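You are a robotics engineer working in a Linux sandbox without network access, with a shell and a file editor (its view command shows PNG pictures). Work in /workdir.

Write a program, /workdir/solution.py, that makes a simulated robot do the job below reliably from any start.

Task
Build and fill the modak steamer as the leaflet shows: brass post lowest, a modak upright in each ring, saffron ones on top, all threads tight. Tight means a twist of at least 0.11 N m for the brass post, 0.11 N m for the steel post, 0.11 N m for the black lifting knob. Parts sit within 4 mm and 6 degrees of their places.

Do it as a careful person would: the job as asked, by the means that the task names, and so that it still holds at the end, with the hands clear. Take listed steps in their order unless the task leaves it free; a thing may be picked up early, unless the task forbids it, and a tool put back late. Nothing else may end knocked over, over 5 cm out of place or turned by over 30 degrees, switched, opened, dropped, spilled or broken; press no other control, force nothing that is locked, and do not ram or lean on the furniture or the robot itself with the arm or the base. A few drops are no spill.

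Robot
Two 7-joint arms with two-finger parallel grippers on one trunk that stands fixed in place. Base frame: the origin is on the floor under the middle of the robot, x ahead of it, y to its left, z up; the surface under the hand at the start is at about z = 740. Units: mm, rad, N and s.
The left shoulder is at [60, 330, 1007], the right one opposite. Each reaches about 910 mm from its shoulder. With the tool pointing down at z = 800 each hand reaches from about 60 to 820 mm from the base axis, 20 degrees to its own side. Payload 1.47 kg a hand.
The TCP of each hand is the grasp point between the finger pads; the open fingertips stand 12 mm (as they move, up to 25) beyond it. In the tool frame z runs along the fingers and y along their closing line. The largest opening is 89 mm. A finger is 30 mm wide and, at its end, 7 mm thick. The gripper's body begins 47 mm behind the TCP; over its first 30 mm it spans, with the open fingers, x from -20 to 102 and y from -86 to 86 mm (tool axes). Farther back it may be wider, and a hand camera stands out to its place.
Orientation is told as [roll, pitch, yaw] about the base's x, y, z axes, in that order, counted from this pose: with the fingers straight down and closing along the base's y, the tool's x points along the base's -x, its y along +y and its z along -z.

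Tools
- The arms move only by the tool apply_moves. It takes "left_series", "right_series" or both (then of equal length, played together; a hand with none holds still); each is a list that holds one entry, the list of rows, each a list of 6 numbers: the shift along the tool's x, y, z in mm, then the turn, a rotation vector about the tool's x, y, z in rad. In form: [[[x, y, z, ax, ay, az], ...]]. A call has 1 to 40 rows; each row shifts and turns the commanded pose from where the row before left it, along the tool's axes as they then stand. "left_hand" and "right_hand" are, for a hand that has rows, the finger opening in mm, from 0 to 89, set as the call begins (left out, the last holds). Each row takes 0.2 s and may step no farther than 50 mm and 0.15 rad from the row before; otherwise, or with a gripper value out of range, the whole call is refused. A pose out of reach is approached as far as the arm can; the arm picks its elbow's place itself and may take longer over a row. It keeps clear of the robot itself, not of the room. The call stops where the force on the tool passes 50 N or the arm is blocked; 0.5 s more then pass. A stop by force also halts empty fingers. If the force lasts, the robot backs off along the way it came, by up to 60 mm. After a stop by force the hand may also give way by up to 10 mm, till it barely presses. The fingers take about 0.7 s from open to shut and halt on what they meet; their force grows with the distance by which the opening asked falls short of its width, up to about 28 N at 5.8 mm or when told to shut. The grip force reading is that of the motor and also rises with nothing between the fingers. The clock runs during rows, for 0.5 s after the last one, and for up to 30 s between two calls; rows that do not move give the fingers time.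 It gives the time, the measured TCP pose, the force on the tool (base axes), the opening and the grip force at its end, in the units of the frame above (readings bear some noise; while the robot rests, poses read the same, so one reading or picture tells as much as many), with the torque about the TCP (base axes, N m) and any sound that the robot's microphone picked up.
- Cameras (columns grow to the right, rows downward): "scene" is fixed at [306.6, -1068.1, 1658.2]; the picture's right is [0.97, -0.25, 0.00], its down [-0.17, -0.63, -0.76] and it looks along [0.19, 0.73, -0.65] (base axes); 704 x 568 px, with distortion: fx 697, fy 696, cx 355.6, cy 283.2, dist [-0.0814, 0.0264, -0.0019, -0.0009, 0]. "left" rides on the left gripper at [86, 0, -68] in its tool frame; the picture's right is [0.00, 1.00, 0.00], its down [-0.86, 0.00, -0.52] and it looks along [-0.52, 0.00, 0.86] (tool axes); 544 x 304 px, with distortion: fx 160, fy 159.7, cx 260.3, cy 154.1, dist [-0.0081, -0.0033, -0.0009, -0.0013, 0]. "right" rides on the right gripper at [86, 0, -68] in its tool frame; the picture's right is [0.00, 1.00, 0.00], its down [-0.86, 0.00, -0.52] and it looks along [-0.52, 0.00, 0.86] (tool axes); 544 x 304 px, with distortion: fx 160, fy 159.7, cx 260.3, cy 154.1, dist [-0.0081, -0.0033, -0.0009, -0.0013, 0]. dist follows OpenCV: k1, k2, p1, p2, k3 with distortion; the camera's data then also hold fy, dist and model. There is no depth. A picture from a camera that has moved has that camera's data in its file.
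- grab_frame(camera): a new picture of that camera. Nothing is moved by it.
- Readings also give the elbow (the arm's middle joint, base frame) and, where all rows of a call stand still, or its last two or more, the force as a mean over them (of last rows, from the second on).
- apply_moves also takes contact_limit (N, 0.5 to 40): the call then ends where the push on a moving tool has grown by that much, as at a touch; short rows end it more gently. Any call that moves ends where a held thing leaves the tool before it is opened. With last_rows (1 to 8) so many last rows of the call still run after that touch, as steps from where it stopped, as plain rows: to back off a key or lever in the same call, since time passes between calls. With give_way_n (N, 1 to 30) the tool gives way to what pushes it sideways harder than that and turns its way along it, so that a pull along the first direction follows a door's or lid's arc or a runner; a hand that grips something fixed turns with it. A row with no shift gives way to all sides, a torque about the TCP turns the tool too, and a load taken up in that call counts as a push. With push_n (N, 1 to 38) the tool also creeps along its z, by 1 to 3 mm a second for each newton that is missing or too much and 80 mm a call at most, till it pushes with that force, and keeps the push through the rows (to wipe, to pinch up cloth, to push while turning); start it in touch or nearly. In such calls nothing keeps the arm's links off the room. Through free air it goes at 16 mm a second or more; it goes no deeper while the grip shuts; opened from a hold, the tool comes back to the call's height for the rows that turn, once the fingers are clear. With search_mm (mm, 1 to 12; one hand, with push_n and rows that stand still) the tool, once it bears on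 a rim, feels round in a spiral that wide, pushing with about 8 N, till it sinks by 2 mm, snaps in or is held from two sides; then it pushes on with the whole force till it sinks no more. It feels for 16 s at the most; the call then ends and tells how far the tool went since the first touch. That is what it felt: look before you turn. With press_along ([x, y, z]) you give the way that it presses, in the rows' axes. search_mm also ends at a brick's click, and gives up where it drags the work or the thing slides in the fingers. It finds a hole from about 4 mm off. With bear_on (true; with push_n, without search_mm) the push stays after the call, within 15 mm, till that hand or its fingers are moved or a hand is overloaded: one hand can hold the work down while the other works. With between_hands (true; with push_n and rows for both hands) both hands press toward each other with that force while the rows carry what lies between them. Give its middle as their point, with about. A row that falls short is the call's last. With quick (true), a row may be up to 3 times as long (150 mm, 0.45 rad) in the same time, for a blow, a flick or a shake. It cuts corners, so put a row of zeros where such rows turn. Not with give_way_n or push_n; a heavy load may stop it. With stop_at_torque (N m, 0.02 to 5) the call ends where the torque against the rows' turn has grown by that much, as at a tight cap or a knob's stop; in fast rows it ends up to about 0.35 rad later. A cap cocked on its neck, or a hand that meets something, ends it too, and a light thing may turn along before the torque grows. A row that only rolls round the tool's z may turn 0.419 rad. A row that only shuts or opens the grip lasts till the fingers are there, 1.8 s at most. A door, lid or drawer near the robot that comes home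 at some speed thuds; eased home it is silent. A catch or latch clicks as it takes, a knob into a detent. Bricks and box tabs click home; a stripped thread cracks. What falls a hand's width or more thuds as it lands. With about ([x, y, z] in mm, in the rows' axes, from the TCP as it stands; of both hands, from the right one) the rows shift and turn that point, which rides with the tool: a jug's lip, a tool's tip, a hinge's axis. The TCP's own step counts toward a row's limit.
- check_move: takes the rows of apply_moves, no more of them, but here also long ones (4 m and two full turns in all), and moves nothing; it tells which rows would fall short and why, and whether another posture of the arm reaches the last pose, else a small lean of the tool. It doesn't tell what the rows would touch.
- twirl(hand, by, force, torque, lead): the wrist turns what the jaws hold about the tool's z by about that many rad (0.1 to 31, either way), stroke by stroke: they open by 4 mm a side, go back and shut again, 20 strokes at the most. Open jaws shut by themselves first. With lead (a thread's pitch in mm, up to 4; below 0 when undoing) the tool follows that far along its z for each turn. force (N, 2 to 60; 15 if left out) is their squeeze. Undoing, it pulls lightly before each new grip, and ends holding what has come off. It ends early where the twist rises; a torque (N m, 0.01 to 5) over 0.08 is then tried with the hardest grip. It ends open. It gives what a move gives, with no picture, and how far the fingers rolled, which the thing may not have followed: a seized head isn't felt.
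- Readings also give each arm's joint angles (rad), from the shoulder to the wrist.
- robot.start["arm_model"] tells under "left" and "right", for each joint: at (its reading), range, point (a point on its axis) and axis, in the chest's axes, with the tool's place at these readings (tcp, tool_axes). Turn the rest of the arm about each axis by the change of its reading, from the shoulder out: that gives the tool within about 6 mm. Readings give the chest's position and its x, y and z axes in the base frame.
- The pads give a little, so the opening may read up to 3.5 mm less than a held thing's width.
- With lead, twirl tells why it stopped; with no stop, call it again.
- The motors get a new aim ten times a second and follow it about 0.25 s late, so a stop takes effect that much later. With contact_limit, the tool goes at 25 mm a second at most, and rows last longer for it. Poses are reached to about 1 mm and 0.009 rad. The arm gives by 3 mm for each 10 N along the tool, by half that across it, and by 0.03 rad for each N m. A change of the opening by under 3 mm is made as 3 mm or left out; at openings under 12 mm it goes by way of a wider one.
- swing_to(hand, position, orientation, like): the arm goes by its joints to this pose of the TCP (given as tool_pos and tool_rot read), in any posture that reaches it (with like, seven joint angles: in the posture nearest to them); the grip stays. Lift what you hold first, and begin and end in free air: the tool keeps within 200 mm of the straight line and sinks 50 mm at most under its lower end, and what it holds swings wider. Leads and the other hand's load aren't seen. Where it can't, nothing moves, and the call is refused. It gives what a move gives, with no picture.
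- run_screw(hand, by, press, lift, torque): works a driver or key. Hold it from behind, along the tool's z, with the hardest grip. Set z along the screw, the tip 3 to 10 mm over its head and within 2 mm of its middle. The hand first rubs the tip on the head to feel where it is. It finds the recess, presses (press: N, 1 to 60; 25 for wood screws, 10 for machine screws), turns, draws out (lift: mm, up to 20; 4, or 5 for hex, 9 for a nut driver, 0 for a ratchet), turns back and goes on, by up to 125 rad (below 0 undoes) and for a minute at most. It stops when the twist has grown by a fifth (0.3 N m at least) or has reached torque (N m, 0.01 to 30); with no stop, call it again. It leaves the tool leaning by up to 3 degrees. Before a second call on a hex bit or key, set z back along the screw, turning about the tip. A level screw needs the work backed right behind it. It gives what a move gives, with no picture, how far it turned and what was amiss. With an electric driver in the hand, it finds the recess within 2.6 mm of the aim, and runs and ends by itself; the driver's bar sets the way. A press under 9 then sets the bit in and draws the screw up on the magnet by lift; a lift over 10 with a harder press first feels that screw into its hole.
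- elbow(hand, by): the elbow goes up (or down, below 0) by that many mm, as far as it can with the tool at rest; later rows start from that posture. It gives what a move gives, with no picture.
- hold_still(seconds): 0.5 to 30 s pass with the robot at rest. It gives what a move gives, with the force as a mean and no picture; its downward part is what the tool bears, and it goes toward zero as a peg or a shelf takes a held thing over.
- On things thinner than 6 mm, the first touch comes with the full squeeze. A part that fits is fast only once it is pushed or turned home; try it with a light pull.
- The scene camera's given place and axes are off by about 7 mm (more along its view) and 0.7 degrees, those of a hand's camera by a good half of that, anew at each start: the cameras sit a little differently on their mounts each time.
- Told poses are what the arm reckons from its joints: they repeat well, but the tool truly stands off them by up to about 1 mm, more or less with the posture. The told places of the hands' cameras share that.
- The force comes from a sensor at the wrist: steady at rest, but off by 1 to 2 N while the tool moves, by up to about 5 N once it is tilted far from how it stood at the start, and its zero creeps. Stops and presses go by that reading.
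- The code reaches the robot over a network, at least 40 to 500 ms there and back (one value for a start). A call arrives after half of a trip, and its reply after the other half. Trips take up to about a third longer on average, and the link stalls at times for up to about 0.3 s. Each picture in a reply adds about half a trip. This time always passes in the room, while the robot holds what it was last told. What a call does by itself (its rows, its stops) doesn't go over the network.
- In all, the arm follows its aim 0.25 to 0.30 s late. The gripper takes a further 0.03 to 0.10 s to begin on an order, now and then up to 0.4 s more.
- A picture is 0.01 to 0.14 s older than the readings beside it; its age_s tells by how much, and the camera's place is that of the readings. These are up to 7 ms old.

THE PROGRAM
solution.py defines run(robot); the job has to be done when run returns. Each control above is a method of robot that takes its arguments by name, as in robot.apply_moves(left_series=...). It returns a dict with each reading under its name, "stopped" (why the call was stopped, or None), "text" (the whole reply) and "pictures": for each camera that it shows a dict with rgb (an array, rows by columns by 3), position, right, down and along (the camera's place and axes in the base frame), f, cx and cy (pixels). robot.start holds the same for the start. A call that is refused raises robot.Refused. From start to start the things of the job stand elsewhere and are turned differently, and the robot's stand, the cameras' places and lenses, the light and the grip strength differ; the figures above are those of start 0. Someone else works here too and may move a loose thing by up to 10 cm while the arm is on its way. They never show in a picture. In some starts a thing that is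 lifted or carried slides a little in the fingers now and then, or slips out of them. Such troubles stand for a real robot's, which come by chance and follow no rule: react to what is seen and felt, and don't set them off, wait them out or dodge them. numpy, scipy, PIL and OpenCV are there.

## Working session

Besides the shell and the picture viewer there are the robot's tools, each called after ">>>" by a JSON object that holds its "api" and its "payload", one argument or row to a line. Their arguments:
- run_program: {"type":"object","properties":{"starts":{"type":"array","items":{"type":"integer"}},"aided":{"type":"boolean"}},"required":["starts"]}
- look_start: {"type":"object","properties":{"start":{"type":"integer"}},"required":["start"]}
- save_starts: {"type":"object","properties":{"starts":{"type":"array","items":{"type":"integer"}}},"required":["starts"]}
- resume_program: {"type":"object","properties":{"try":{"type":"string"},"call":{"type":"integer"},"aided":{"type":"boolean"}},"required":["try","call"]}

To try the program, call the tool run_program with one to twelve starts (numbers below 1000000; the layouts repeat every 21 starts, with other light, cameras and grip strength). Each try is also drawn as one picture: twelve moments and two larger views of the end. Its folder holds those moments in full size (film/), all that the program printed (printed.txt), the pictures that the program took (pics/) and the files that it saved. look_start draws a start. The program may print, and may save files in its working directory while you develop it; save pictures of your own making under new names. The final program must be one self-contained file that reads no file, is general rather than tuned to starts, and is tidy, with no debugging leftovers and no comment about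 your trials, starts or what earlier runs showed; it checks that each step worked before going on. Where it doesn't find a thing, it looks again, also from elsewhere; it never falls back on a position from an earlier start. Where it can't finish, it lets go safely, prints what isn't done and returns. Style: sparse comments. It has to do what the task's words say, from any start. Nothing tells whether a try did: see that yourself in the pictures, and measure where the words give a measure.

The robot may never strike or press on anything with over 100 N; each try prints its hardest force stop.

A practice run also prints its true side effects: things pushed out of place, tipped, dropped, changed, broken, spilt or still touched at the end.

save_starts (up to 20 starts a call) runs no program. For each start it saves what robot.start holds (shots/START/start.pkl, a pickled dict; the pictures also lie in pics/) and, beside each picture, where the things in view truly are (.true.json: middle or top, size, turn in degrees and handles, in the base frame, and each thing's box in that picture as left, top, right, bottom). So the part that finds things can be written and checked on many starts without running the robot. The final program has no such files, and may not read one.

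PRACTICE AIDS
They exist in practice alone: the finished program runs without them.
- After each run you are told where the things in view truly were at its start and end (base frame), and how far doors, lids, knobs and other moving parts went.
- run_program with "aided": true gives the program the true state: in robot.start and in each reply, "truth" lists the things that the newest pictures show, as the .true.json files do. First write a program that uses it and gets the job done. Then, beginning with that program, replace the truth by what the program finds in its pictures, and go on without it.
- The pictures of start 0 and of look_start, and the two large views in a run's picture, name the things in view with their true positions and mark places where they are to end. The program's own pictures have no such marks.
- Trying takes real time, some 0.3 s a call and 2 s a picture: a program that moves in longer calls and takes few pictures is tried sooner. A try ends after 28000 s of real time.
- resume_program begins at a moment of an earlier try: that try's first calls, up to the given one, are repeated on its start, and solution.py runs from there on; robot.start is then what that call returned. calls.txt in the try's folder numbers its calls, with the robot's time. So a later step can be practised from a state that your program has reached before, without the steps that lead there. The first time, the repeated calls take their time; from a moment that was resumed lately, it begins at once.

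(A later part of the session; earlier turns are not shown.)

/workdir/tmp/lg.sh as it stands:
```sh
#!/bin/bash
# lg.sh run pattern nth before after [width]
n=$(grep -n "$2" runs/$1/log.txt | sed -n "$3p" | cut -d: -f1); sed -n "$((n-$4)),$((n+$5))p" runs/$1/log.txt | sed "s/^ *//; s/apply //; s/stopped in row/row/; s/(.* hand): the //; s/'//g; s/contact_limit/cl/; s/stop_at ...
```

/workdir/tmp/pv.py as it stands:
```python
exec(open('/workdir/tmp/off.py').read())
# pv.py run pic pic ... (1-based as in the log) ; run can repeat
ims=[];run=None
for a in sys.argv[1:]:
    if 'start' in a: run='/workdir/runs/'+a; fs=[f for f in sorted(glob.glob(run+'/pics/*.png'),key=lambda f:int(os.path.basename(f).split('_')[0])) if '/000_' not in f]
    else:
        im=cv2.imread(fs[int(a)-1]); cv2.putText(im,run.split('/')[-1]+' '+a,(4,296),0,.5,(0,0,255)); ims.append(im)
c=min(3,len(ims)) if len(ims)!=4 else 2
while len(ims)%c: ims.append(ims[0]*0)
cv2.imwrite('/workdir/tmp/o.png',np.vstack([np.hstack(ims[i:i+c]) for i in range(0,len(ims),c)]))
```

```bash
cd /workdir; cat src/c_arm.py
```

```text
# ---------------------------------------------------------------- arms

ALL_ROUND = range(-135, 136, 45)


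def fingertip(opening):
    return float(np.interp(opening, [20, 40, 56, 72, 89], [25, 24, 22.5, 19.5, 12]))


def block(xs, ys, zs):
    return np.array(list(itertools.product(xs, ys, zs)), float)


@cache
def finger_points(opening):
    tip, out = fingertip(opening), []
    for back, thick in ((0, 7.5), (6, 7.5), (12, 13), (20, 14), (28, 15), (36, 18), (44, 27), (54, 36), (64, 45)):
        ys = opening / 2 + np.array([0.5, thick / 2, thick])
        out.append(block(np.linspace(-15, 15, 6), np.r_[ys, -ys].clip(-86, 86), [tip - back]))
    return np.vstack(out)


PALM = block(np.linspace(-20, 20, 5), np.linspace(-50, 50, 11), [-47])
HOUSING = np.vstack([
    block([-12, 12], [-86, -70, 70, 86], [-55, -75]),
    block([-28, 0, 28], np.linspace(-52, 52, 7), [-75, -100]),
    block([-38, 0, 38], np.linspace(-45, 45, 7), [-125, -150]),
    block([-58, -45], [-16, 0, 16], [-85, -108, -130]),
    block([45, 60], [-13, 0, 13], [-95]),
    *(block([x], [-13, 0, 13], [z]) for x, z in ((75, -73), (84, -67), (93, -62), (103, -77), (112, -92)))])


def hand_clear(T, ground, opening, load=None, wide=False):
    """Whether the hand and its load are above everything; wide asks for room to spare."""
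    near, gap = (10, 8) if wide else (2, 1)
    return (ground.above(placed(T, finger_points(opening)), near) > gap
            and ground.above(placed(T, PALM), near) > gap
            and ground.above(placed(T, HOUSING), 10) > gap + 3
            and (load is None or ground.above(placed(T, load), near) > gap))


class Arm:
    def __init__(self, robot, side):
        self.robot, self.side, self.reading = robot, side, robot.start
        model, chest = robot.start["arm_model"][side], np.array(robot.start["chest position"])
        self.zero, self.limits = np.array(model["at"]), np.array(model["range"])
        self.points = np.array(model["point"]) + chest
        self.axes = np.array([unit(a) for a in model["axis"]])
        self.rest = pose(np.array(model["tcp"]) + chest, Rotation.from_matrix(np.array(model["tool_axes"]).T).as_matrix())
        self.crosses = np.array([np.cross(np.eye(3), a) for a in self.axes])
        self.shoulder = self.points[0]
        self.mount, self.calibrated, self.parked = np.eye(4), False, False
        self.aim, self.opening = self.tool, 89.0
        self.hold = self.load = None

    def read(self, name):
        return np.array(self.reading[f"{self.side}_{name}"], float)

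    @property
    def tool(self):
        return pose(self.read("tool_pos"), Rotation.from_euler("xyz", self.read("tool_rot")).as_matrix() @ DOWN)

    @property
    def joints(self):
        return self.read("joint angles")

    @property
    def holding(self):
        if self.hold is None:
            return False
        if self.hold.soft:
            return self.read("grasp_force") > 0.6
        return max(1.2, self.hold.width - 13) < self.read("grip_width") < self.hold.opening - 3

    def take(self, hold):
        self.hold, self.load = hold, hold and hold.load

    def outward(self, p):
        return heading_of(np.asarray(p)[:2] - self.shoulder[:2])

    def forward(self, q):
        d = (q - self.zero)[:, None, None]
        links = np.tile(np.eye(4), (7, 1, 1))
        links[:, :3, :3] += np.sin(d) * self.crosses + (1 - np.cos(d)) * self.crosses @ self.crosses
        links[:, :3, 3] = self.points - np.einsum("nij,nj->ni", links[:, :3, :3], self.points)
        for i in range(1, 7):
            links[i] = links[i - 1] @ links[i]
        points = np.einsum("nij,nj->ni", links[:, :3, :3], self.points) + links[:, :3, 3]
        return links[6] @ self.rest, points, np.einsum("nij,nj->ni", links[:, :3, :3], self.axes)

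    def follow(self, q, T, rounds=12):
        """The joints and their places once the arm has followed to a near pose, or None if it cannot."""
        for _ in range(rounds):
            now, points, axes = self.forward(q)
            error = np.r_[(T[:3, 3] - now[:3, 3]) / 300, turn_vector(T[:3, :3] @ now[:3, :3].T)]
            if np.abs(error).max() < 2e-3:
                return q, points
            J = np.vstack([np.cross(axes, now[:3, 3] - points).T / 300, axes.T])
            step = J.T @ np.linalg.solve(J @ J.T + 1e-3 * np.eye(6), error)
            q = q + step / max(1.0, np.abs(step).max() / 0.4)
        return None

    def comfortable(self, q, points, slack=0.0):
        stretch, edge = np.linalg.norm(points[5] - self.shoulder), 0.1 + 3 * slack
        bent_wrist = q[5] > 0.2 + 2 * slack and abs(q[4]) < 1.8 - 4 * slack
        straight_wrist = stretch > 570 + 400 * slack and q[5] > 2 * slack - 0.1 and abs(q[4]) < 0.9 - 4 * slack
        return ((bent_wrist or straight_wrist) and stretch < 646 - 30 * slack
                and np.all(q > self.limits[:, 0] + edge) and np.all(q < self.limits[:, 1] - edge))

    def posture(self, T):
        """The joints for a pose with the elbow up, or None."""
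        if np.linalg.norm(T[:3, 3] - 247 * T[:3, 2] - self.shoulder) > 740:
            return None
        q = np.array([math.radians(self.outward(T[:3, 3] - 247 * T[:3, 2])) * self.axes[0, 2], 0.4, 0, 1.6, 0, 1.2, 0])
        rest = self.forward(q)[0][:3, :3].T @ T[:3, :3]
        spin = math.atan2(rest[1, 0] - rest[0, 1], rest[0, 0] + rest[1, 1])
        q[6] = spin * np.sign(self.axes[6] @ self.rest[:3, 2])
        found = self.follow(q, T, 25)
        if found is None:
            return None
        found[0][6] = wrapped(found[0][6], 2 * math.pi)
        return found if self.comfortable(*found, slack=0.05) else None

    def arm_clear(self, points, ground):
        return ground.above(np.vstack([np.linspace(points[3], points[5], 6), points[6]]), 50) > 50

    def stance(self, T, ground, opening, load=None, wide=False):
        """The joints and their places at a pose that is in reach and clear of everything, or None."""
        state = hand_clear(T, ground, opening, load, wide) and self.posture(T)
        return state if state and self.arm_clear(state[1], ground) else None

    def approaches(self, hold, frames, ground, bare, loaded):
        """For a thing in any of these frames: the tool's pose and the one above it to come down from, the easiest first."""
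        found, load, opening = [], hold.load, hold.parting if loaded else hold.opening
        for F in frames:
            T = hold.release(F) @ hold.grip
            state = T[2, 2] < -0.64 and self.stance(T, bare, opening)
            if not state:
                continue
            fingers = placed(T, finger_points(opening))
            least = max(26.0, placed(T, load)[:, 2].max() - fingers[:, 2].min() + 11)
            raised = (shifted(T, (least + more) * UP) for more in (0, 12, 25, 45, 80, 130))
            hover = next((H for H in raised if hand_clear(H, ground, opening, load if loaded else None, True)), None)
            if hover is not None and self.stance(hover, ground, opening):
                cost = (abs(state[0][6]) / 2 + max(0.0, np.linalg.norm(state[1][5] - self.shoulder) - 590) / 12
                        + 4 * (bare.above(fingers, 5) < 1) + 1.5 * (bare.above(fingers, 10) < 1)
                        + (hover[2, 3] - T[2, 3]) / 60)
                found.append((cost, T, hover))
        return [c[1:] for c in sorted(found, key=lambda c: c[0])]

    def trace(self, q, path, ground=None):
        """The joints at the end of a path, or None if the arm cannot go it."""
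        for T in path:
            state = self.follow(q, T)
            if state is None or not self.comfortable(*state) or np.abs(state[0] - q).max() > 0.45:
                return None
            if ground and not (hand_clear(T, ground, self.opening, self.load, True) and self.arm_clear(state[1], ground)):
                return None
            q = state[0]
        return q

    def detours(self, goal):
        start = self.aim
        yield []
        pulls = (0, 0), (50, 0), (130, 0), (110, 65), (110, -65)
        for rise, (pull, aside), neutral in sorted(itertools.product(range(0, 330, 40), pulls, (0, 1)),
                                                   key=lambda c: c[0] + 1.5 * c[1][0] + abs(c[1][1]) + 120 * c[2]):
            z = max(start[2, 3], goal[2, 3]) + rise
            if z > 1130:
                continue
            a, b = (pose(at_height(T[:3, 3], z) - pull * toward(self.outward(T[:3, 3]) + aside)
                         * (apart(T[:3, 3], self.shoulder) > 500), T[:3, :3]) for T in (start, goal))
            if not neutral:
                yield [a, b]
                continue
            out = self.outward(a[:3, 3] + b[:3, 3] - self.shoulder)
            for spin in (180, 100, 260):
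                yield [a, pose(at_height(self.shoulder + 520 * toward(out), z), attitude(out + spin)), b]

    def route(self, goal, ground, then=()):
        """A clear path to the goal from which the poses in then can be reached, or None."""
        step = 45 if self.load is None else 30
        for stops in self.detours(goal):
            q, last, path = self.joints, self.aim, []
            for T in stops + [goal]:
                if np.allclose(T, last, atol=0.01):
                    continue
                rising = not path and np.allclose(T[:2], last[:2], atol=0.01) and T[2, 3] > last[2, 3]
                for winding in (0,) if rising else (0, -1, 1):
                    leg = between(last, T, step, winding)
                    end = self.trace(q, leg, None if rising else ground)
                    if end is not None:
                        break
                else:
                    break
                q, last, path = end, T, path + leg + [T]
            else:
                if self.trace(q, [T for a, b in zip([goal, *then], then) for T in between(a, b)]) is not None:
                    return path + [goal]
        return None

    def travel(self, goal, ground, then=()):
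        path = self.route(goal, ground, then)
        stopped = self.play(path) if path else None
        if stopped:
            raise Trouble(stopped)
        return path is not None

    def rise(self, by):
        """Goes straight up, as far as the reach allows."""
        path = [shifted(self.aim, z * UP) for z in np.arange(10, by + 1, 10)]
        while self.trace(self.joints, path) is None:
            path.pop()
        if path:
            self.play(path)

    def park(self, ground):
        out = math.copysign(38, self.shoulder[1])
        home = pose(at_height(self.shoulder + 400 * toward(out), 1070), attitude(out + 180))
        if not self.travel(home, ground):
            self.rise(1000 - self.tool[2, 3])
        like = self.posture(home)[0]
        if np.abs(self.joints - like).max() > 0.1:
            self.call(self.robot.swing_to, hand=self.side, position=home[:3, 3].tolist(), like=like.tolist(),
                      orientation=Rotation.from_matrix(home[:3, :3] @ DOWN.T).as_euler("xyz").tolist())
            self.aim = self.tool
        self.parked = True

    def viewpoints(self, target, distance, ground, turns, beside):
        """Tool poses that see the target, from straight above or beside that, where reach and room allow."""
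        out, found = self.outward(target), []
        for lean, spin, aside in itertools.product(range(0, 45, 8), turns, {beside, -beside}):
            tip = about(toward(out + 90), -lean)
            R = tip @ attitude(out + 180 + spin, 12.5)
            eye = target + distance * tip @ UP + aside * R[:, 1]
            T = pose(eye - R @ CAMERA, R)
            state = self.stance(T, ground, self.opening, self.load, wide=True)
            if state:
                hidden = ground.above(np.linspace(target + 85 * unit(eye - target), eye, 12), 10) < 0 and distance < 320
                cost = lean / 3 + abs(state[0][6] - self.joints[6]) + 6 * max(0, 0.55 - state[0][5]) + 20 * hidden
                found.append((cost + (apart(T[:3, 3], self.aim[:3, 3]) / 60 if beside else 0), T))
        return [T for _, T in sorted(found, key=lambda c: c[0])]

    def look(self, target, distances, ground, turns=ALL_ROUND, beside=0):
        if self.hold is None and self.opening < 89:
            self.grip(89)
        for distance in distances:
            for T in self.viewpoints(target, distance, ground, turns, beside)[:3]:
                if self.travel(T, ground):
                    return self.picture()
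        return None

    def call(self, control, **arguments):
        self.parked = False
        try:
            self.reading = control(**arguments)
        except self.robot.Refused as refusal:
            self.aim = self.tool
            raise Trouble(str(refusal)) from refusal

    def play(self, path, opening=None, **options):
        """Runs through the poses; gives why the arm stopped early, if it did."""
        rows = []
        for T in path:
            step = np.linalg.inv(self.aim) @ T
            rows.append([float(v) for v in np.r_[step[:3, 3], turn_vector(step[:3, :3])]])
            self.aim = T
        if opening is not None:
            options[f"{self.side}_hand"] = self.opening = float(opening)
        for i in range(0, len(rows), 40):
            self.call(self.robot.apply_moves, **{f"{self.side}_series": [rows[i:i + 40]]}, **options)
            if self.reading["stopped"]:
                self.aim = self.tool
                return self.reading["stopped"]
        # The commanded pose cannot be read, so its estimate is drawn toward the readings, which scatter round it.
        miss = np.linalg.inv(self.aim) @ self.tool
        share = 1.0 if np.linalg.norm(miss[:3, 3]) > 4 else 0.3 if np.abs(rows).sum() > 2 else 0.0
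        self.aim = self.aim @ pose(share * miss[:3, 3], turn(share * turn_vector(miss[:3, :3])))
        return None

    def move(self, T, step=30.0):
        stopped = self.play(between(self.aim, T, step))
        if stopped:
            raise Trouble(stopped)

    def lower(self, T, limit, step):
        """Goes down to a pose unless it touches something first; gives how far above the pose it ended."""
        self.play(between(self.aim, T, step), contact_limit=limit)
        if self.hold and not self.holding:
            raise Trouble(f"the {self.hold.thing.kind} slipped out")
        return self.tool[2, 3] - T[2, 3]

    def grip(self, opening):
        self.play([self.aim] * 4, opening)
        return float(self.read("grip_width"))

    def squeeze(self, hold):
        """Shuts on a thing, on a soft one with only about 5 N; tells whether the thing is there."""
        if not hold.soft:
            width = self.grip(0)
            return max(1.2, hold.width - 3.5) < width < hold.width + (hold.room - 6 if hold.rough else 4)
        # Jaws that stop less than 2 mm short of their order hunt for it, and that dents a modak.
        asked = hold.width - 2.3
        for _ in range(3):
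            self.grip(asked)
            self.play([self.aim] * 2)
            force = float(self.read("grasp_force"))
            if 2.3 < force < 8:
                return True
            self.grip(hold.opening)
            asked -= (5.5 - force) / 2.2
        return False

    def picture(self):
        return Picture(self.robot.grab_frame(camera=self.side)["pictures"][self.side], self)
```

```bash
cd /workdir; cat src/d_scene.py
```

```text
# ---------------------------------------------------------------- the table and what is known of it

class Workshop:
    def __init__(self, robot):
        self.arms = [Arm(robot, "left"), Arm(robot, "right")]
        self.things, self.scenery, self.table = [], np.ones(GRID.shape[:2], bool), np.zeros(GRID.shape[:2], bool)
        self.top = None
        self.rod, self.filled, self.built = None, [], []
        self.working = self.arms[0]
        self.doubts, self.bumps = [], []

    def stack_parts(self):
        if self.top is None:
            return []
        height = self.top[2, 3] - TABLE
        parts = surface([[(84, -height), (84, 24 - height), (79, 15)], [(2.5, 0), (2.5, 14)]], self.top)
        standing = [(MODAK, RINGS[ring]) for ring in self.filled] + ([(SOLIDS[self.rod], 0)] if self.rod else [])
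        return parts + [points for solid, at in standing for points in surface(solid, self.top @ pose(at + FLOOR * UP))]

    def ground(self, *without, storeys=0):
        """What stands on the table; with storeys, the stack is as high as it will be then, and a little wider."""
        far = self.scenery & (GRID[..., 0] > 780)
        heights = np.where(far, np.minimum(10 + 1.6 * CELL * far.cumsum(axis=0), 280), 45 * self.scenery)
        heights = heights.astype(np.float32)
        parts = self.stack_parts()
        if parts:
            raise_to(heights, parts[0])
            heights[np.linalg.norm(GRID - self.top[:2, 3], axis=2) < 76.5] = self.top[2, 3] - TABLE + FLOOR + 1
        if parts and storeys:
            top = pose(at_height(self.top[:3, 3], BOSS + (storeys - 1) * STOREY))
            parts += surface([[(96, 15)], [(78, 45)], [(27, 74)]], top)
        for points in parts[1:] + [p for thing in self.things if thing not in without for p in thing.parts]:
            raise_to(heights, points)
        return Ground(heights)

    def note(self, pictures):
        """Brings the list of things up to date wherever the pictures show the table."""
        chart = Chart(pictures, self.stack_parts() + [points for stray in self.strays for points in stray.parts])
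        found, rest = things_in(chart, self.scenery)
        for old, new in itertools.product(self.things, found):
            if {old.kind, new.kind} == {"base", "plate"} and apart(old.at, new.at) < 12:
                new.kind = old.kind
        room = cv2.distanceTransform((chart.seen & ~rest).astype(np.uint8), cv2.DIST_L2, 5) * CELL
        self.things = found + [old for old in self.things if old.level > TABLE
                               or room[tuple(cell_of(old.at))] < 0.6 * old.radius
                               and all(apart(old.at, new.at) > 0.5 * max(old.radius, new.radius) for new in found)]
        if self.top is not None:
            self.things = [thing for thing in self.things if thing.level > TABLE or apart(thing.at, self.top[:3, 3]) > 86]
        self.scenery &= rest | ~chart.seen
        return chart, rest

    def survey(self, arm, pictures=None):
        if pictures is None:
            rows = (600, 340, 80) if arm.shoulder[1] > 0 else (-460, -190)
            spots = [(x, y, TABLE) for k, y in enumerate(rows) for x in (400, 630, 850)[::1 - 2 * (k % 2)]]
            ground = self.ground()
            pictures = [p for p in (arm.look(np.array(spot), [320], ground, (0, -30, 30)) for spot in spots) if p]
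        chart, rest = self.note(pictures)
        self.scenery[chart.seen] = rest[chart.seen]
        patches, _ = ndimage.label(self.scenery)
        self.scenery &= np.bincount(patches.ravel())[patches] * CELL ** 2 > 1000
        self.table |= ~self.scenery
        return pictures

    def take_turn(self, arm):
        """Sends the other arm out of the way, and gives this one a fresh posture if it needs one."""
        for other in self.arms:
            if other is not arm and not other.parked:
                other.park(self.ground())
        self.working = arm
        if not arm.parked and (not arm.calibrated or abs(arm.joints[2]) > 0.75):
            arm.park(self.ground())

    def calibrate(self, arm, plate):
        """Finds how the hand's camera really sits, from a plate's holes seen from all round."""
        sightings, turns, ground = [], [], self.ground()
        for spin, distance in ((-120, 200), (-80, 150), (-40, 220), (0, 150), (40, 220), (80, 150), (120, 200)):
            picture = arm.look(plate[:3, 3], [distance], ground, [spin])
            guesses = [shifted(plate, dz * UP) for dz in range(-18, 19, 3)]
            found = picture and find_plate(picture, guesses, range(0, 180, 2), 36)
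            if found and len(found[1]) >= 18:
                if sightings and found[0][:3, 0] @ seen[:3, 0] < 0:
                    found = found[0], found[1] * [-1, -1, 1], found[2]
                else:
                    seen = pose(at_height(found[0][:3, 3], plate[2, 3]), about(UP, heading_of(found[0][:3, 0])))
                sightings.append((picture, *found[1:]))
                turns.append(spin)
        if len(turns) >= 3 and np.ptp(turns) >= 80:
            mount, miss = solve_mount(sightings, seen)
            if miss < 0.6:
                arm.mount, arm.calibrated = mount, True
        return arm.calibrated

    def ready(self, arm):
        """Looks over an arm's side of the table and checks its camera, unless that has been done."""
        if arm.calibrated:
            return
        self.take_turn(arm)
        pictures = self.survey(arm)
        plates = [thing.frame for thing in self.things if thing.kind == "plate"]
        plates += [] if self.top is None else [self.top]
        for plate in sorted(plates, key=lambda T: abs(apart(T[:3, 3], arm.shoulder) - 520))[:2]:
            if self.calibrate(arm, plate):
                self.survey(arm, pictures)
                return
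        raise Trouble(f"found no plate to check the {arm.side} camera on")

    @property
    def able(self):
        return [arm for arm in self.arms if arm.calibrated]

    def resurvey(self):
        for arm in self.able:
            self.take_turn(arm)
            self.survey(arm)

    def nearest_arm(self, p):
        return min(self.able, key=lambda arm: apart(arm.shoulder, p))

    def measure(self, picture, thing):
        """The thing as a close picture shows it, or None if it does not look like one."""
        patches, count = ndimage.label(self.scenery & (np.linalg.norm(GRID - thing.at, axis=2) < 75))
        hidden = [np.insert(GRID[patches == n + 1], 2, TABLE + 12, axis=1) for n in range(count)]
        hidden += self.stack_parts() + [points for other in self.things for points in other.parts]

        def fitted(guesses, penalty=lambda _: 0.0):
            best, misfit = min((fit_outline(picture, guess, hidden) for guess in guesses),
                               key=lambda c: c[1] + penalty(c[0]))
            return best if misfit < 0.3 else None

        def lying(headings, prop=0):
            return [Thing(thing.kind, thing.at, heading, True, prop=prop) for heading in headings]

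        if thing.kind in ("plate", "base"):
            found = find_plate(picture, [pose(at_height(thing.at, TABLE))], range(0, 180, 2), 14, LEVEL)
            if found and len(found[1]) >= 16:
                return Thing("plate", found[0][:2, 3], heading_of(found[0][:3, 0]))
            if thing.kind == "plate" and (self.top is not None or self.of_kind("base")):
                return None
            base, misfit = fit_outline(picture, Thing("base", thing.at), hidden)
            if misfit > 0.3:
                return None
            return base if misfit < 0.025 else Thing("base", find_rim(picture, base.at))
        if thing.kind in RODS:
            return fitted([Thing(thing.kind, thing.at)] + lying((thing.heading, thing.heading + 180)))
        upright = fitted([Thing(thing.kind, thing.at)])
        if upright and find_pleats(picture, upright.frame[:3, 3], 3) is not None:
            return upright
        # Shadow may hide the pleats. A fallen modak rests either on its tip or on its belly.
        on_tip, on_belly = lying(range(0, 360, 45)), lying(range(0, 360, 45), 38)
        return fitted([Thing(thing.kind, thing.at)] + on_tip + on_belly,
                      lambda modak: unevenness(picture, modak) if modak.lying and not modak.prop else 0.05)

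    def of_kind(self, kind):
        return [thing for thing in self.things if thing.kind == kind]

    def doubted(self, thing):
        return sum(kind == thing.kind and apart(at, thing.at) < 30 for kind, at in self.doubts)

    def search(self, kind):
        """Looks over the table again, and then closely at whatever may have been mistaken, till a thing of that kind shows."""
        def missing():
            return all(self.doubted(thing) for thing in self.of_kind(kind))

        if missing():
            self.find_fallen(kind)
        for thing in [thing for thing in self.things if thing.kind in (*RODS, "other")]:
            if missing():
                arm = self.nearest_arm(thing.at)
                self.take_turn(arm)
                self.glance(arm, thing.at, (190, 240, 300))
        if not self.of_kind(kind):
            raise Trouble(f"found no {kind}")

    def glance(self, arm, at, distances, turns=ALL_ROUND):
        picture = arm.look(at_height(at, TABLE + 12), distances, self.ground(), turns)
        if picture:
            self.note([picture])
        return picture

    def inspect(self, arm, thing):
        """Looks at a thing from close by, following it if it has been moved."""
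        if thing.level > TABLE:
            return thing

        def nearest(within):
            return min((other for other in self.of_kind(thing.kind) if apart(other.at, thing.at) < within),
                       key=lambda other: apart(other.at, thing.at), default=None)

        near = (190, 240, 300) if thing.radius > 50 or thing.kind in RODS and not thing.lying else (150, 190, 240, 300)
        for turns in (ALL_ROUND, ALL_ROUND, (-110, -70, 70, 110), (-25, 25)):
            picture = self.glance(arm, thing.at, near, turns)
            found = picture and nearest(25)
            if found:
                self.things.remove(found)
                exact = self.measure(picture, found)
                self.things.append(exact or found)
                if exact and exact.kind == thing.kind:
                    return exact
                if exact:
                    break
            self.glance(arm, thing.at, (310, 270), turns)
            if not nearest(140):
                break
            thing = nearest(140)
        self.doubts.append((thing.kind, thing.at))
        raise Trouble(f"lost sight of the {thing.kind}")

    def find_stack(self, arm, beside=0):
        """Measures where the top plate is now; gives the picture."""
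        for distances, aside in (((160, 190, 230, 280), beside), ((260, 220), 0), ((190, 230), 0)):
            picture = arm.look(self.top[:3, 3], distances, self.ground(), beside=aside)
            if picture is None:
                continue
            near = find_plate(picture, [self.top], np.arange(-12, 12.1, 1.5), 10, LEVEL)
            found = near or find_plate(picture, [self.top], range(-90, 90, 2), 115, LEVEL)
            if found and len(found[1]) >= (10 if near else 14):
                self.top = found[0]
                if near:
                    return picture
        raise Trouble("cannot make out the top plate")

    def ring_offset(self, arm, ring, picture, enough):
        """How far the modak stands from the middle of its ring, or None if none is seen upright there."""
        foot = placed(self.top, RINGS[ring] + FLOOR * UP)
        offset = find_pleats(picture, foot, 6)
        if offset is not None and np.linalg.norm(offset) < enough:
            return offset
        for turns in ((0, 45, -45), (90, -90, 135, -135)):
            picture = arm.look(foot, (160, 190, 230), self.ground(), turns)
            closer = picture and find_pleats(picture, foot, 15)
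            if closer is not None:
                return closer
        return offset

    def check_rings(self, arm, newest=3.4):
        """Tells whether every filled ring holds an upright modak; one that does not counts as empty again."""
        picture, filled = self.find_stack(arm), list(self.filled)
        for ring in filled:
            allowed = newest if ring == filled[-1] else 3.4
            offset = self.ring_offset(arm, ring, picture, allowed)
            if offset is None or np.linalg.norm(offset) > allowed:
                self.give_up_ring(ring, offset)
        return filled == self.filled

    def give_up_ring(self, ring, offset):
        """Counts a ring as empty, and its modak as loose if it is known where it stands."""
        self.filled.remove(ring)
        kind, foot = self.built.pop(), placed(self.top, RINGS[ring] + FLOOR * UP)
        if offset is not None:
            self.things.append(Thing(kind, foot[:2] + offset, level=foot[2]))

    @property
    def strays(self):
        return sorted((thing for thing in self.things if thing.level > TABLE), key=lambda thing: -thing.level)

    def lacking(self, kind):
        return len(self.of_kind(kind)) + self.built.count(kind) < ORDER.count(kind)

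    def look_for_plate(self, at, arm=None):
        """Lists a plate near that place as a stray if it lies askew or on top of something."""
        arm = arm or self.nearest_arm(at)
        self.take_turn(arm)
        level = TABLE if self.top is None or apart(at, self.top[:3, 3]) > 200 else self.top[2, 3]
        picture = arm.look(at_height(at, level + 40), (230, 270, 310), self.ground())
        found = picture and find_plate(picture, askew(at, level + 85), range(0, 180, 3), 80)
        if not found or len(found[1]) < 18:
            return
        F = found[0]
        closer = arm.look(F[:3, 3], (170, 200, 240), self.ground())
        F = (closer and find_plate(closer, [F], (0, -2, 2), 8) or found)[0]
        if self.top is not None and np.linalg.norm(F[:3, 3] - self.top[:3, 3]) < 12:
            return
        if F[2, 3] < TABLE + 3 and any(apart(plate.at, F[:3, 3]) < 12 for plate in self.of_kind("plate")):
            return
        mistaken = self.of_kind("plate") + self.of_kind("base") * (self.top is not None or len(self.of_kind("base")) > 1)
        self.things = [thing for thing in self.things if thing not in mistaken or apart(thing.at, F[:3, 3]) > 30]
        self.scenery &= np.linalg.norm(GRID - F[:2, 3], axis=2) > 115
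        lean = swing_between(UP, F[:3, 2])
        self.things.append(Thing("plate", F[:2, 3], heading_of((turn(-lean) @ F[:3, :3])[:, 0]),
                                 level=max(F[2, 3], TABLE + 0.1), lean=tuple(lean)))

    def hiding_places(self):
        """Where a missing plate may be: in heaps that have come up on the table, on the stack, or listed wrongly."""
        depth = cv2.distanceTransform((self.scenery & self.table).astype(np.uint8), cv2.DIST_L2, 5) * CELL
        places = []
        while len(places) < 4 and depth.max() > 16:
            places.append(GRID[np.unravel_index(depth.argmax(), depth.shape)])
            depth[np.linalg.norm(GRID - places[-1], axis=2) < 100] = 0
        return (places + ([] if self.top is None else [self.top[:2, 3]])
                + [dish.at for dish in self.of_kind("base") + list(filter(self.doubted, self.of_kind("plate")))])

    def find_fallen(self, kind, lost_at=None):
        """Looks for things of that kind that have fallen: on the table, and then on top of other things."""
        self.things = [thing for thing in self.things if thing.level == TABLE]
        self.resurvey()
        if kind == "plate":
            if lost_at is not None:
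                self.look_for_plate(lost_at)
            for at in self.hiding_places():
                if self.lacking(kind) or any(self.doubted(plate) and apart(plate.at, at) < 30 for plate in self.of_kind(kind)):
                    self.look_for_plate(at)
            return
        if self.top is None:
            return
        arm = self.nearest_arm(self.top[:3, 3])
        self.take_turn(arm)
        if self.rod:
            self.check_rings(arm)
        if not self.lacking(kind):
            return
        pictures = [picture for turns in ((-120, -80), (0, -30, 30), (120, 80))
                    if (picture := arm.look(self.top[:3, 3], (170, 200, 240), self.ground(), turns))]
        while pictures and self.lacking(kind):
            others = self.stack_parts()[1:] + [points for thing in self.strays for points in thing.parts]
            stray, score = find_stray(pictures, kind, self.top, others)
            if score < 0.3:
                return
            for picture in pictures if stray.solid is MODAK else ():
                offset = find_pleats(picture, at_height(stray.at, stray.level), 12)
                if offset is not None:
                    stray = Thing(kind, stray.at + offset, level=stray.level)
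                    break
            self.things.append(stray)

    def free_spots(self, thing, arms, need, clear_of=None):
        """Places on the table with room round them, in easy reach of all these arms."""
        room = self.ground(thing).room
        fine = room > need
        if clear_of:
            fine &= np.linalg.norm(GRID - clear_of.at, axis=2) > 140 + thing.radius + clear_of.radius
        for arm in arms:
            fine &= np.abs(np.linalg.norm(GRID - arm.shoulder[:2], axis=2) - 525) < 125
        score = np.where(fine, np.minimum(room, need + 45) - 0.08 * np.linalg.norm(GRID - thing.at, axis=2), -np.inf)
        spots = []
        while len(spots) < 6 and np.isfinite(score.max()):
            spots.append(GRID[np.unravel_index(score.argmax(), score.shape)])
            score[np.linalg.norm(GRID - spots[-1], axis=2) < 70] = -np.inf
        return spots
```

```bash
cd /workdir; cat src/e_job.py
```

```text
# ---------------------------------------------------------------- the job

PECKS = sorted((1.4 * (i * toward(0) + j * toward(60)) for i in range(-2, 3) for j in range(-2, 3) if abs(i + j) < 3),
               key=np.linalg.norm)
AHEAD = 8  # tightening a rod drags an upper plate round by about this much
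RUN_UP = 24  # from where the fingers come down beside the base to where they push it


@dataclass
class Plan:
    arm: Arm
    hold: Hold
    relay: Thing = None


class Job(Workshop):
    def pick_poses(self, arm, hold, ground, bare):
        thing = hold.thing
        frames = ([thing.frame] if thing.lying else spins(thing.frame, 90) if thing.solid is PLATE
                  else spins(replace(thing, heading=arm.outward(thing.at)).frame))
        return [(T, hover) for T, hover in arm.approaches(hold, frames, ground, bare, False)
                if all(np.abs(placed(T, finger_points(hold.opening)) - fingers).max() > 3 for fingers in self.bumps)]

    def place_poses(self, arm, hold, frames, ground):
        return arm.approaches(hold, frames, ground, ground, True)

    def ways(self, thing, most=50):
        return itertools.product(holds(thing, most), sorted(self.able, key=lambda arm: arm is not self.working))

    def picks(self, thing, ground, bare, most=50):
        """The holds and arms with which a thing can be picked up, the best first."""
        return ((hold, arm) for hold, arm in self.ways(thing, most) if self.pick_poses(arm, hold, ground, bare))

    def plan(self, thing, frames):
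        """How to get a thing into one of the frames: straight there, or else first to another place on the table."""
        ground, bare = self.ground(), self.ground(thing)
        upright, most = Thing(thing.kind, thing.at), 30 if thing.solid is MODAK else 16
        for hold, arm in () if thing.lying else self.picks(thing, ground, bare, most):
            if self.place_poses(arm, hold, frames, bare):
                return Plan(arm, hold)
        placer = next((arm for hold, arm in self.ways(upright, most) if self.place_poses(arm, hold, frames, bare)), None)
        if placer is None:
            raise Trouble(f"cannot reach the place for the {thing.kind}")
        picks = [(hold, arm) for hold, arm in self.picks(thing, ground, bare) if not hold.rough]
        need = upright.radius + (45 if thing.kind in RODS else 24)
        for company in ([placer], []) if thing.lying else ([placer],):
            spots = {arm: self.free_spots(thing, [arm] + company, need) for arm in self.able}
            for hold, arm in picks:
                for relay in (Thing(thing.kind, spot) for spot in spots[arm]):
                    if self.place_poses(arm, hold, relay.frames, bare):
                        return Plan(arm, hold, relay)
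        return self.plan_aside(thing)

    def plan_aside(self, thing, clear_of=None):
        """How to move a thing to a place where it is easy to get at, however high the stack grows."""
        ground, bare, later = self.ground(), self.ground(thing), self.ground(thing, storeys=3)

        @cache
        def relays(arm):
            places = [thing.put_down(spot, arm.outward(spot) + swing)
                      for spot in self.free_spots(thing, [arm], thing.radius + 32, clear_of)
                      for swing in ((180, 135, 225, 90, 270) if thing.lying else (0,))]
            return [relay for relay in places if any(self.pick_poses(arm, hold, later, later) for hold in handy(relay))]

        return next((Plan(arm, hold, relay) for hold, arm in self.picks(thing, ground, bare) for relay in relays(arm)
                     if self.place_poses(arm, hold, relay.frames, bare)), None)

    def obstacle(self, thing):
        """A neighbour that can be moved and keeps the hand from a thing, or None."""
        others = sorted((other for other in self.things if other is not thing and other.kind in ORDER
                         and apart(other.at, thing.at) < 260),
                        key=lambda other: apart(other.at, thing.at) - other.radius)
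        for n in range(1, len(others) + 1):
            if any(self.picks(thing, self.ground(*others[:n]), self.ground(thing, *others[:n]))):
                return next((other for other in others[n - 1::-1] + others[n:] if self.plan_aside(other, thing)), None)
        return None

    def with_top(self, top):
        other = copy(self)
        other.top = top
        return other

    def shuts_in(self, thing):
        """Whether the stack keeps the hand from a thing."""
        ground = self.ground(*self.things)
        return not any(self.picks(thing, ground, ground))

    def pushes(self, thing):
        """Ways to slide the stack till a thing can be got at: the arm, its first and last poses, and the one above."""
        base, ground, rest = Thing("base", self.top[:2, 3]), self.ground(), self.with_top(None).ground()
        for distance, pitch, arm in itertools.product((35, 60, 85), (27, 33), self.able):
            R, corner = attitude(180, -pitch), np.array([73 + RUN_UP, 0, 3 + 30 * math.sin(math.radians(pitch))])
            hold = Hold(base, pose(corner - R @ [-15, 0, fingertip(60)], R), 60, 0)
            for T, hover in arm.approaches(hold, spins(base.frame, 15), ground, ground, False):
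                way = unit(at_height(base.at - T[:2, 3], 0))
                end, passed = shifted(T, (RUN_UP + distance) * way), base.at + np.linspace(12, distance, 5)[:, None] * way[:2]
                if (rest.room[tuple(cell_of(passed).T)].min() > 88 and arm.stance(end, rest, hold.opening)
                        and not self.with_top(shifted(self.top, distance * way)).shuts_in(thing)):
                    yield arm, T, end, hover

    def push_stack(self, thing):
        """Slides the stack gently by its base, if that is the only way to get at a thing."""
        if self.top is None or self.strays or apart(thing.at, self.top[:3, 3]) > 220 or not self.shuts_in(thing):
            return
        for arm, T, end, hover in itertools.islice(self.pushes(thing), 1):
            self.take_turn(arm)
            arm.grip(60)
            self.come_over(arm, [(T, hover)], self.ground())
            if arm.lower(T, 3, 5) > 3:
                raise Trouble("the fingers met something")
            arm.play(between(arm.aim, end, 3), contact_limit=15)
            arm.move(shifted(arm.aim, RUN_UP * unit(T[:3, 3] - end[:3, 3])), 10)
            self.top = shifted(self.top, at_height(arm.tool[:3, 3] - T[:3, 3], 0))
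            arm.rise(hover[2, 3] - T[2, 3])
            self.find_stack(arm)

    def shut_out(self, storeys):
        """The things that would be hard to get at once the stack is that high."""
        later = self.ground(*self.things, storeys=storeys)

        def hard(thing):
            return all(hold.rough for hold, _ in itertools.islice(self.picks(thing, later, later), 1))

        return [thing for thing in self.things if thing.kind in ORDER[len(self.built):]
                and (hard(thing) or thing.lying and hard(replace(thing, heading=thing.heading + 180)))]

    def come_over(self, arm, options, ground):
        for _ in range(2 if options else 0):
            for T, hover in options[:5]:
                if arm.travel(hover, ground, [T]):
                    return T, hover
            arm.park(ground)
        raise Trouble("found no clear way")

    def pick(self, arm, hold):
        thing, ground, bare = hold.thing, self.ground(), self.ground(hold.thing)
        arm.grip(hold.opening)
        T, hover = self.come_over(arm, self.pick_poses(arm, hold, ground, bare), ground)
        if not still_there(arm.picture(), thing):
            self.doubts.append((thing.kind, thing.at))
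            raise Trouble(f"the {thing.kind} has moved")
        if thing.kind in RODS and not thing.lying:
            self.centre(arm, hold, T, bare)
        self.come_down(arm, hold, T)
        if not arm.squeeze(hold):
            arm.grip(hold.opening)
            self.doubts.append((thing.kind, thing.at))
            raise Trouble(f"missed the {thing.kind}")
        arm.take(hold)
        self.things.remove(thing)
        arm.move(hover, 15)
        if not arm.holding:
            raise Trouble(f"the {thing.kind} slipped out")

    def come_down(self, arm, hold, T):
        if arm.lower(T, 3, 1.5 if hold.thing.level > TABLE else 5) > 3:
            self.doubts.append((hold.thing.kind, hold.thing.at))
            self.bumps.append(placed(T, finger_points(hold.opening)))
            raise Trouble("the fingers met something")

    def centre(self, arm, hold, T, bare):
        """Pinches a standing rod crosswise first, so that it ends in the middle of the pads."""
        for angle in (90, -90):
            turns = [swung(T, hold.thing.frame[:3, 3], about(UP, a)) for a in np.linspace(0, angle, 13)]
            over = [shifted(S, (arm.aim[2, 3] - T[2, 3]) * UP) for S in turns]
            if arm.trace(arm.joints, over + turns[::-1]) is not None and all(
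                    hand_clear(S, bare, hold.opening) for S in turns):
                arm.play(over)
                self.come_down(arm, hold, turns[-1])
                arm.grip(0)
                arm.grip(hold.opening)
                arm.play(turns[::-1])
                return

    def let_go(self, arm, hover):
        arm.grip(arm.hold.parting)
        arm.take(None)
        arm.move(shifted(arm.aim, (hover[2, 3] - arm.aim[2, 3]) * UP), 15)

    def set_down(self, arm, frames):
        ground = self.ground()
        T, hover = self.come_over(arm, self.place_poses(arm, arm.hold, frames, ground), ground)
        arm.lower(shifted(T, 12 * UP), 3, 5)
        if arm.lower(shifted(T, -4 * UP), 1.5 if arm.hold.soft else 2.5, 1) > 19:
            raise Trouble(f"the {arm.hold.thing.kind} touched down too early")
        self.let_go(arm, hover)

    def put_on_table(self, arm, relay):
        self.glance(arm, relay.at, (200, 260))
        if any(apart(other.at, relay.at) < other.radius + relay.radius for other in self.things):
            raise Trouble("the spot is no longer free")
        self.set_down(arm, relay.frames)
        self.things.append(relay)

    def take_up(self, thing, arm, planner, make_room=True):
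        """Picks up a thing as planned after a close look, first moving any neighbour that is in the way."""
        for _ in range(7):
            self.take_turn(arm)
            thing = self.inspect(arm, thing)
            plan = planner(thing)
            if plan and plan.arm is arm:
                self.pick(arm, plan.hold)
                return plan
            if plan:
                arm = plan.arm
            elif not make_room:
                break
            elif obstacle := self.obstacle(thing):
                self.move_aside(obstacle, thing)
            else:
                self.push_stack(thing)
                break
        raise Trouble(f"cannot get at the {thing.kind}")

    def move_aside(self, thing, clear_of=None):
        plan = self.take_up(thing, self.nearest_arm(thing.at), lambda seen: self.plan_aside(seen, clear_of), not clear_of)
        self.put_on_table(plan.arm, plan.relay)

    def clear_plate(self):
        """Takes all that is loose on the top plate down to the table, with any modak that is in the way."""
        while self.strays:
            movable = next((stray for stray in self.strays if self.plan_aside(stray)), None)
            if movable:
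                self.move_aside(movable)
            elif self.filled and self.strays[0].solid is MODAK:
                nearest = min(self.filled, key=lambda ring: apart(placed(self.top, RINGS[ring]), self.strays[0].at))
                self.give_up_ring(nearest, np.zeros(2))
            else:
                raise Trouble(f"cannot get the {self.strays[0].kind} off the top plate")

    def choose(self, kind, frames):
        """The thing of that kind to take next, and the arm to look at it with."""
        self.search(kind)
        things = sorted(self.of_kind(kind), key=lambda thing: (
            thing.level == TABLE, self.doubted(thing),
            3 * min(apart(thing.at, frames[0][:3, 3]), 200) + apart(thing.at, self.nearest_arm(thing.at).shoulder)))
        for thing in things if SOLIDS[kind] is MODAK else ():
            plan = self.plan(thing, frames)
            if plan:
                return thing, plan.arm
        return things[0], self.nearest_arm(things[0].at)

    def fetch(self, kind, frames):
        """Picks up a thing of that kind in a way that suits the frames; gives the arm that holds it."""
        thing, arm = self.choose(kind, frames)
        for _ in range(5):
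            plan = self.take_up(thing, arm, lambda seen: self.plan(seen, frames))
            if plan.relay is None:
                return plan.arm
            self.put_on_table(plan.arm, plan.relay)
            thing = plan.relay
            arm = (self.plan(thing, frames) or plan).arm
        raise Trouble(f"could not get a good hold of the {kind}")

    def seat(self, arm, T, offsets, sink):
        """Lowers the load till it has sunk over the stud, trying the offsets in turn; T is its final pose."""
        on_stud = (14 if (T @ np.linalg.inv(arm.hold.grip))[2, 3] < BOSS + 20 else 12) - FLOOR * (arm.hold.thing.kind in RODS)
        for offset in offsets:
            aim = shifted(T, offset)
            arm.lower(shifted(aim, (on_stud + 5) * UP), 3, 5)
            height = arm.lower(shifted(aim, -3 * UP), 2.5, 1) - 3
            if height < on_stud - sink:
                return
            if height > 27:
                break
            # A rod that has slid down in the fingers meets the stud earlier.
            on_stud = max(on_stud, height)
            arm.move(shifted(aim, max(height + 10, on_stud + 5) * UP))
        raise Trouble(f"the {arm.hold.thing.kind} did not go over the stud")

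    def plate_in_hand(self, arm):
        """Measures how the plate hangs in the fingers; gives its pose."""
        picture = arm.picture()
        T, tips = picture.tool @ np.linalg.inv(arm.hold.grip), placed(picture.tool, [0, 0, 19])
        guesses = [shifted(swung(T, tips, about(picture.tool[:3, 0], a) @ about(picture.tool[:3, 1], b)), -drop * UP)
                   for a in range(-20, 21, 4) for b in (-10, -5, 0, 5, 10) for drop in (0, 5)]
        found = find_plate(picture, guesses, [yaw + quarter for yaw in range(-9, 10, 3) for quarter in (0, 90)], 14)
        if not found or len(found[1]) < 20:
            raise Trouble("cannot make out the plate in the hand")
        arm.hold.grip = np.linalg.inv(found[0]) @ picture.tool
        arm.take(arm.hold)
        return found[0]

    def find_base(self):
        for _ in range(2):
            for dish in self.of_kind("base") + self.of_kind("plate"):
                arm = self.nearest_arm(dish.at)
                self.take_turn(arm)
                with suppress(Trouble):
                    self.inspect(arm, dish)
                if len(self.of_kind("base")) == 1:
                    return self.of_kind("base")[0]
            self.resurvey()
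        raise Trouble("found no base")

    def seated(self, plate):
        """Whether a plate lies level over the stud, and an upper one with its rings over those below."""
        F = plate.frame
        if self.top is None:
            return F[2, 2] > 0.997 and abs(F[2, 3] - BOSS) < 4
        return (F[2, 2] > 0.997 and np.linalg.norm(F[:3, 3] - self.top[:3, 3] - STOREY * UP) < 6
                and abs(wrapped(plate.heading - heading_of(self.top[:3, 0]) - AHEAD, 90)) < 8)

    def bring_plate(self):
        def frames():
            return spins(pose(at_height(base.at, BOSS)) if base else self.top @ pose(STOREY * UP, about(UP, AHEAD)), 90)

        base = self.find_base() if self.top is None else None
        arm = self.fetch("plate", frames())
        self.plate_in_hand(arm)
        if base:
            base = self.inspect(arm, base)
        else:
            self.find_stack(arm)
        ground = self.ground()
        T, hover = self.come_over(arm, self.place_poses(arm, arm.hold, frames(), ground), ground)
        goal = T @ np.linalg.inv(arm.hold.grip)
        self.plate_in_hand(arm)
        arm.move(shifted(goal @ arm.hold.grip, hover[:3, 3] - T[:3, 3]))
        self.seat(arm, goal @ arm.hold.grip, PECKS, 7)
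        if self.plate_in_hand(arm)[2, 3] > goal[2, 3] + 6:
            raise Trouble("the plate rests on the stud")
        self.let_go(arm, hover)
        self.look_for_plate(goal[:2, 3], arm)

    def add_plate(self):
        storey = self.built.count("plate") + 1
        if not self.strays:
            if storey > 1:
                self.look_ahead(storey)
            self.bring_plate()
        plate = next((stray for stray in self.strays if stray.kind == "plate" and self.seated(stray)), None)
        if plate is None:
            self.clear_plate()
            self.find_fallen(self.built[-1] if self.built else "plate")
            raise Trouble("the plate did not come to sit over the stud")
        self.things = [thing for thing in self.things if thing is not plate and thing.kind != "base"]
        self.top = Thing("plate", plate.at, plate.heading, level=BOSS + (storey - 1) * STOREY).frame
        self.rod, self.filled = None, []
        self.built.append("plate")

    def add_rod(self, kind):
        def frames():
            return spins(shifted(self.top, FLOOR * UP))

        self.clear_plate()
        if kind == RODS[0]:
            self.ready(self.arms[1])
            self.look_ahead(1)
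        arm = self.fetch(kind, frames())
        self.find_stack(arm, beside=110)
        hold, ground = arm.hold, self.ground()
        T, hover = self.come_over(arm, self.place_poses(arm, hold, frames(), ground), ground)
        self.seat(arm, T, [PECKS[0], 7 * toward(heading_of(T[:3, 1]))] + PECKS, 3.3)
        arm.take(None)
        try:
            fast = Screwing(arm, hold, shifted(T, 4 * UP), ground).run()
        finally:
            arm.grip(hold.opening)
            arm.rise(hover[2, 3] - T[2, 3] + 10)
        if not fast:
            self.find_fallen(kind)
            raise Trouble(f"the {kind} has come off the stud")
        self.rod = kind
        self.built.append(kind)

    def add_modak(self, kind):
        def frames():
            return spins(self.top @ pose(RINGS[ring] + FLOOR * UP))

        if [(stray.kind, stray.lying) for stray in self.strays] != [(kind, False)]:
            self.clear_plate()
        ring = min(set(range(4)) - set(self.filled), key=lambda ring: (
            [apart(stray.at, placed(self.top, RINGS[ring])) for stray in self.strays], -placed(self.top, RINGS[ring])[0]))
        if self.strays and not self.plan(self.strays[0], frames()):
            self.clear_plate()
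        arm = self.fetch(kind, frames())
        again = arm.hold.thing.level > TABLE
        self.find_stack(arm, beside=110)
        self.set_down(arm, frames())
        self.filled.append(ring)
        self.built.append(kind)
        if not self.check_rings(arm, 3.4 if again else 2.8):
            if self.lacking(kind):
                self.find_fallen(kind)
            raise Trouble("a modak does not stand in the middle of its ring")

    def put_back(self, arm):
        thing = arm.hold.thing
        for spot in [thing.at] * (thing.level == TABLE) + self.free_spots(thing, [arm], thing.radius + 25):
            with suppress(Trouble):
                return self.put_on_table(arm, thing.put_down(spot, thing.heading))
            arm.rise(30)
            if not arm.holding:
                return None
        with suppress(Trouble):
            arm.lower(pose(at_height(arm.aim[:3, 3], TABLE), arm.aim[:3, :3]), 2.5, 3)
        return None

    def recover(self):
        """Puts back whatever is in the hand and gets clear."""
        arm = self.working
        arm.rise(50)
        if arm.holding:
            self.put_back(arm)
        if arm.hold:
            kind, at = arm.hold.thing.kind, (arm.tool @ np.linalg.inv(arm.hold.grip))[:2, 3]
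            arm.grip(arm.hold.opening)
            arm.take(None)
            arm.rise(60)
            self.find_fallen(kind, at)
        elif any(self.doubted(stray) for stray in self.strays):
            self.find_fallen(self.strays[0].kind)

    def attempt(self, name, step):
        try:
            step()
            return True
        except Stuck:
            raise
        except Trouble as trouble:
            print(f"{name}: {trouble}")
            with suppress(Trouble):
                self.recover()
            return False

    def look_ahead(self, storeys):
        if any(self.lacking(kind) for kind in ORDER):
            self.resurvey()
        tried = []
        for _ in range(10):
            thing = next((thing for thing in self.shut_out(storeys) if sum(apart(at, thing.at) < 15 for at in tried) < 2), None)
            if thing is None:
                return
            tried.append(thing.at)
            self.attempt(f"moving the {thing.kind} clear of the stack", partial(self.move_aside, thing))

    def add(self, kind):
        self.ready(self.arms[0])
        if kind == "plate":
            self.add_plate()
        elif kind in RODS:
            self.add_rod(kind)
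        else:
            self.add_modak(kind)

    def work(self):
        """Adds the next part of the leaflet's order till all are there, or one has failed too often."""
        failures = Counter()
        while (step := len(self.built)) < len(ORDER) and failures[step] < 10:
            failures[step] += not self.attempt(ORDER[step], partial(self.add, ORDER[step]))

    def finish(self):
        arm = self.working
        with suppress(Trouble):
            if arm.holding:
                self.put_back(arm)
            arm.grip(max(arm.opening, 20))
            arm.take(None)
            arm.park(self.ground())


def run(robot):
    job = Job(robot)
    try:
        job.work()
    except Exception as error:
        print(f"gave up: {error!r}")
    job.finish()
    left = ORDER[len(job.built):]
    print("not done: " + ", ".join(left) if left else "the steamer is built and filled")
```

```bash
cd /workdir; tmp/lg.sh 046_start55 "^ *#319 " 1 45 30 170; python3 tmp/pv.py 046_start55 78 79 80 81 82 83 84 85 86
```

```text
#304 l 16 {cl: 1.5} [544.2, 137.6, 803.7] F [-0.7, 0.6, 0.4] w 38.1 4.9 t578 STOP row 12 force on the tool changed by as much as was asked; the commanded pose now l
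> let_go left T[544.02 137.91 851.08][ 0. 0. 174.7]
#305 l 4 {h: 45.5} [544.2, 137.6, 803.7] F [-0.5, 0.6, -0.2] w 45.6 0.0 t579 
#306 l 4 [544.4, 137.9, 851.5] F [-0.5, 0.4, -0.5] w 45.6 0.0 t580 
> check_rings left 2.8
> find_stack left
#307 l 4 {h: 89.0} [544.5, 137.9, 851.3] F [-0.3, 0.4, -0.6] w 88.3 0.1 t582 
#308 l 8 [531.2, 104.7, 846.7] F [-0.1, 0.7, -0.4] w 88.3 0.0 t585 
#309 pic 78
holes (16, T[594.75 133.15 772. ][ 0. 0. 84.8])
< find_stack .
top T[594.75 133.15 772. ][ 0. 0. 84.8]
> ring_offset left 3 . 3.4
< ring_offset [0.25 0.25]
> ring_offset left 0 . 3.4
< ring_offset [0. 1.25]
> ring_offset left 2 . 3.4
< ring_offset [0.5 0.5]
> ring_offset left 1 . 2.8
< ring_offset [-1. 0.25]
< check_rings True
> add_plate
> look_ahead 2
> fetch plate .
> inspect left plate@539.5,615.8 h0
#310 l 12 [521.1, 548.9, 855.8] F [-0.3, 0.6, -1.2] w 88.3 0.0 t588 
#311 pic 79
holes (40, T[538.65 616.28 740. ][ 0. 0. 94.6])
< inspect plate@538.6,616.3 h95
> plan plate@538.6,616.3 h95 .
< plan plan(left tilt 0 w3 -> None)
> pick left hold(plate@538.6,616.3 h95 w3)
#312 l 4 {h: 20.2} [521.1, 548.6, 855.9] F [-0.2, 0.6, -1.2] w 20.5 0.0 t591 
#313 l 7 [479.0, 666.3, 796.2] F [-0.8, 0.5, 0.1] w 20.5 0.0 t593 
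#314 pic 80
holes (38, T[539.4 615.51 740. ][ 0. 0. 94.5])
#315 l 6 {cl: 3} [479.5, 665.2, 770.6] F [-0.3, 0.6, -0.5] w 20.5 0.0 t595 
#316 l 4 {h: 0.0} [479.2, 665.3, 770.7] F [-0.4, 0.7, 0.1] w 3.1 25.5 t597 
#317 l 2 [479.9, 665.6, 797.2] F [-0.6, 0.5, -2.1] w 3.1 25.3 t598 
< fetch left
> plate_in_hand left
#318 pic 81
holes (39, T[538.46 616.88 764.65][ 1.3 -1. 94.4])
< plate_in_hand T[538.46 616.88 764.65][ 1.3 -1. 94.4]
> find_stack left
#319 l 28 [530.2, 103.0, 846.5] F [0.4, 0.2, -0.8] w 3.1 25.5 t604 
#320 pic 82
holes None
holes None
#321 l 6 [530.7, 102.7, 945.9] F [0.2, 0.6, -2.6] w 3.7 26.4 t607 
#322 pic 83
holes None
holes None
#323 l 5 [530.6, 104.3, 875.9] F [-0.1, 0.9, -2.4] w 3.7 24.8 t608 
#324 pic 84
holes None
holes None
!! cannot make out the top plate
!! cannot make out the top plate
> recover
#325 l 5 [531.1, 104.1, 925.9] F [0.2, 0.6, -2.7] w 3.7 26.1 t610 
> put_back left
> put_on_table left plate@538.6,616.3 h95
#326 l 17 [521.0, 549.1, 868.1] F [-0.4, 0.6, -2.2] w 3.7 25.7 t614 
#327 pic 85
> set_down left .
#328 l 7 [478.6, 665.0, 797.1] F [-0.2, 0.5, -2.4] w 3.7 25.6 t617 
#329 l 3 {cl: 3} [479.1, 665.6, 783.6] F [-0.3, 1.0, -1.5] w 3.7 26.1 t618 
#330 l 17 {cl: 2.5} [479.6, 665.6, 773.9] F [-0.3, 0.4, -0.5] w 3.1 25.5 t621 STOP row 12 force on the tool changed by as much as was asked; the commanded pose now l
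> let_go left T[479.21 665.33 796.39][ 1.4 -0. -130.1]
#331 l 4 {h: 20.2} [479.6, 665.6, 773.8] F [-0.4, 1.0, -0.2] w 20.1 0.1 t622 
#332 l 2 [478.8, 665.6, 796.4] F [-0.8, 0.6, -0.3] w 20.1 0.1 t624 
> add_plate
> look_ahead 2
> fetch plate .
> inspect left plate@538.6,616.3 h95
```

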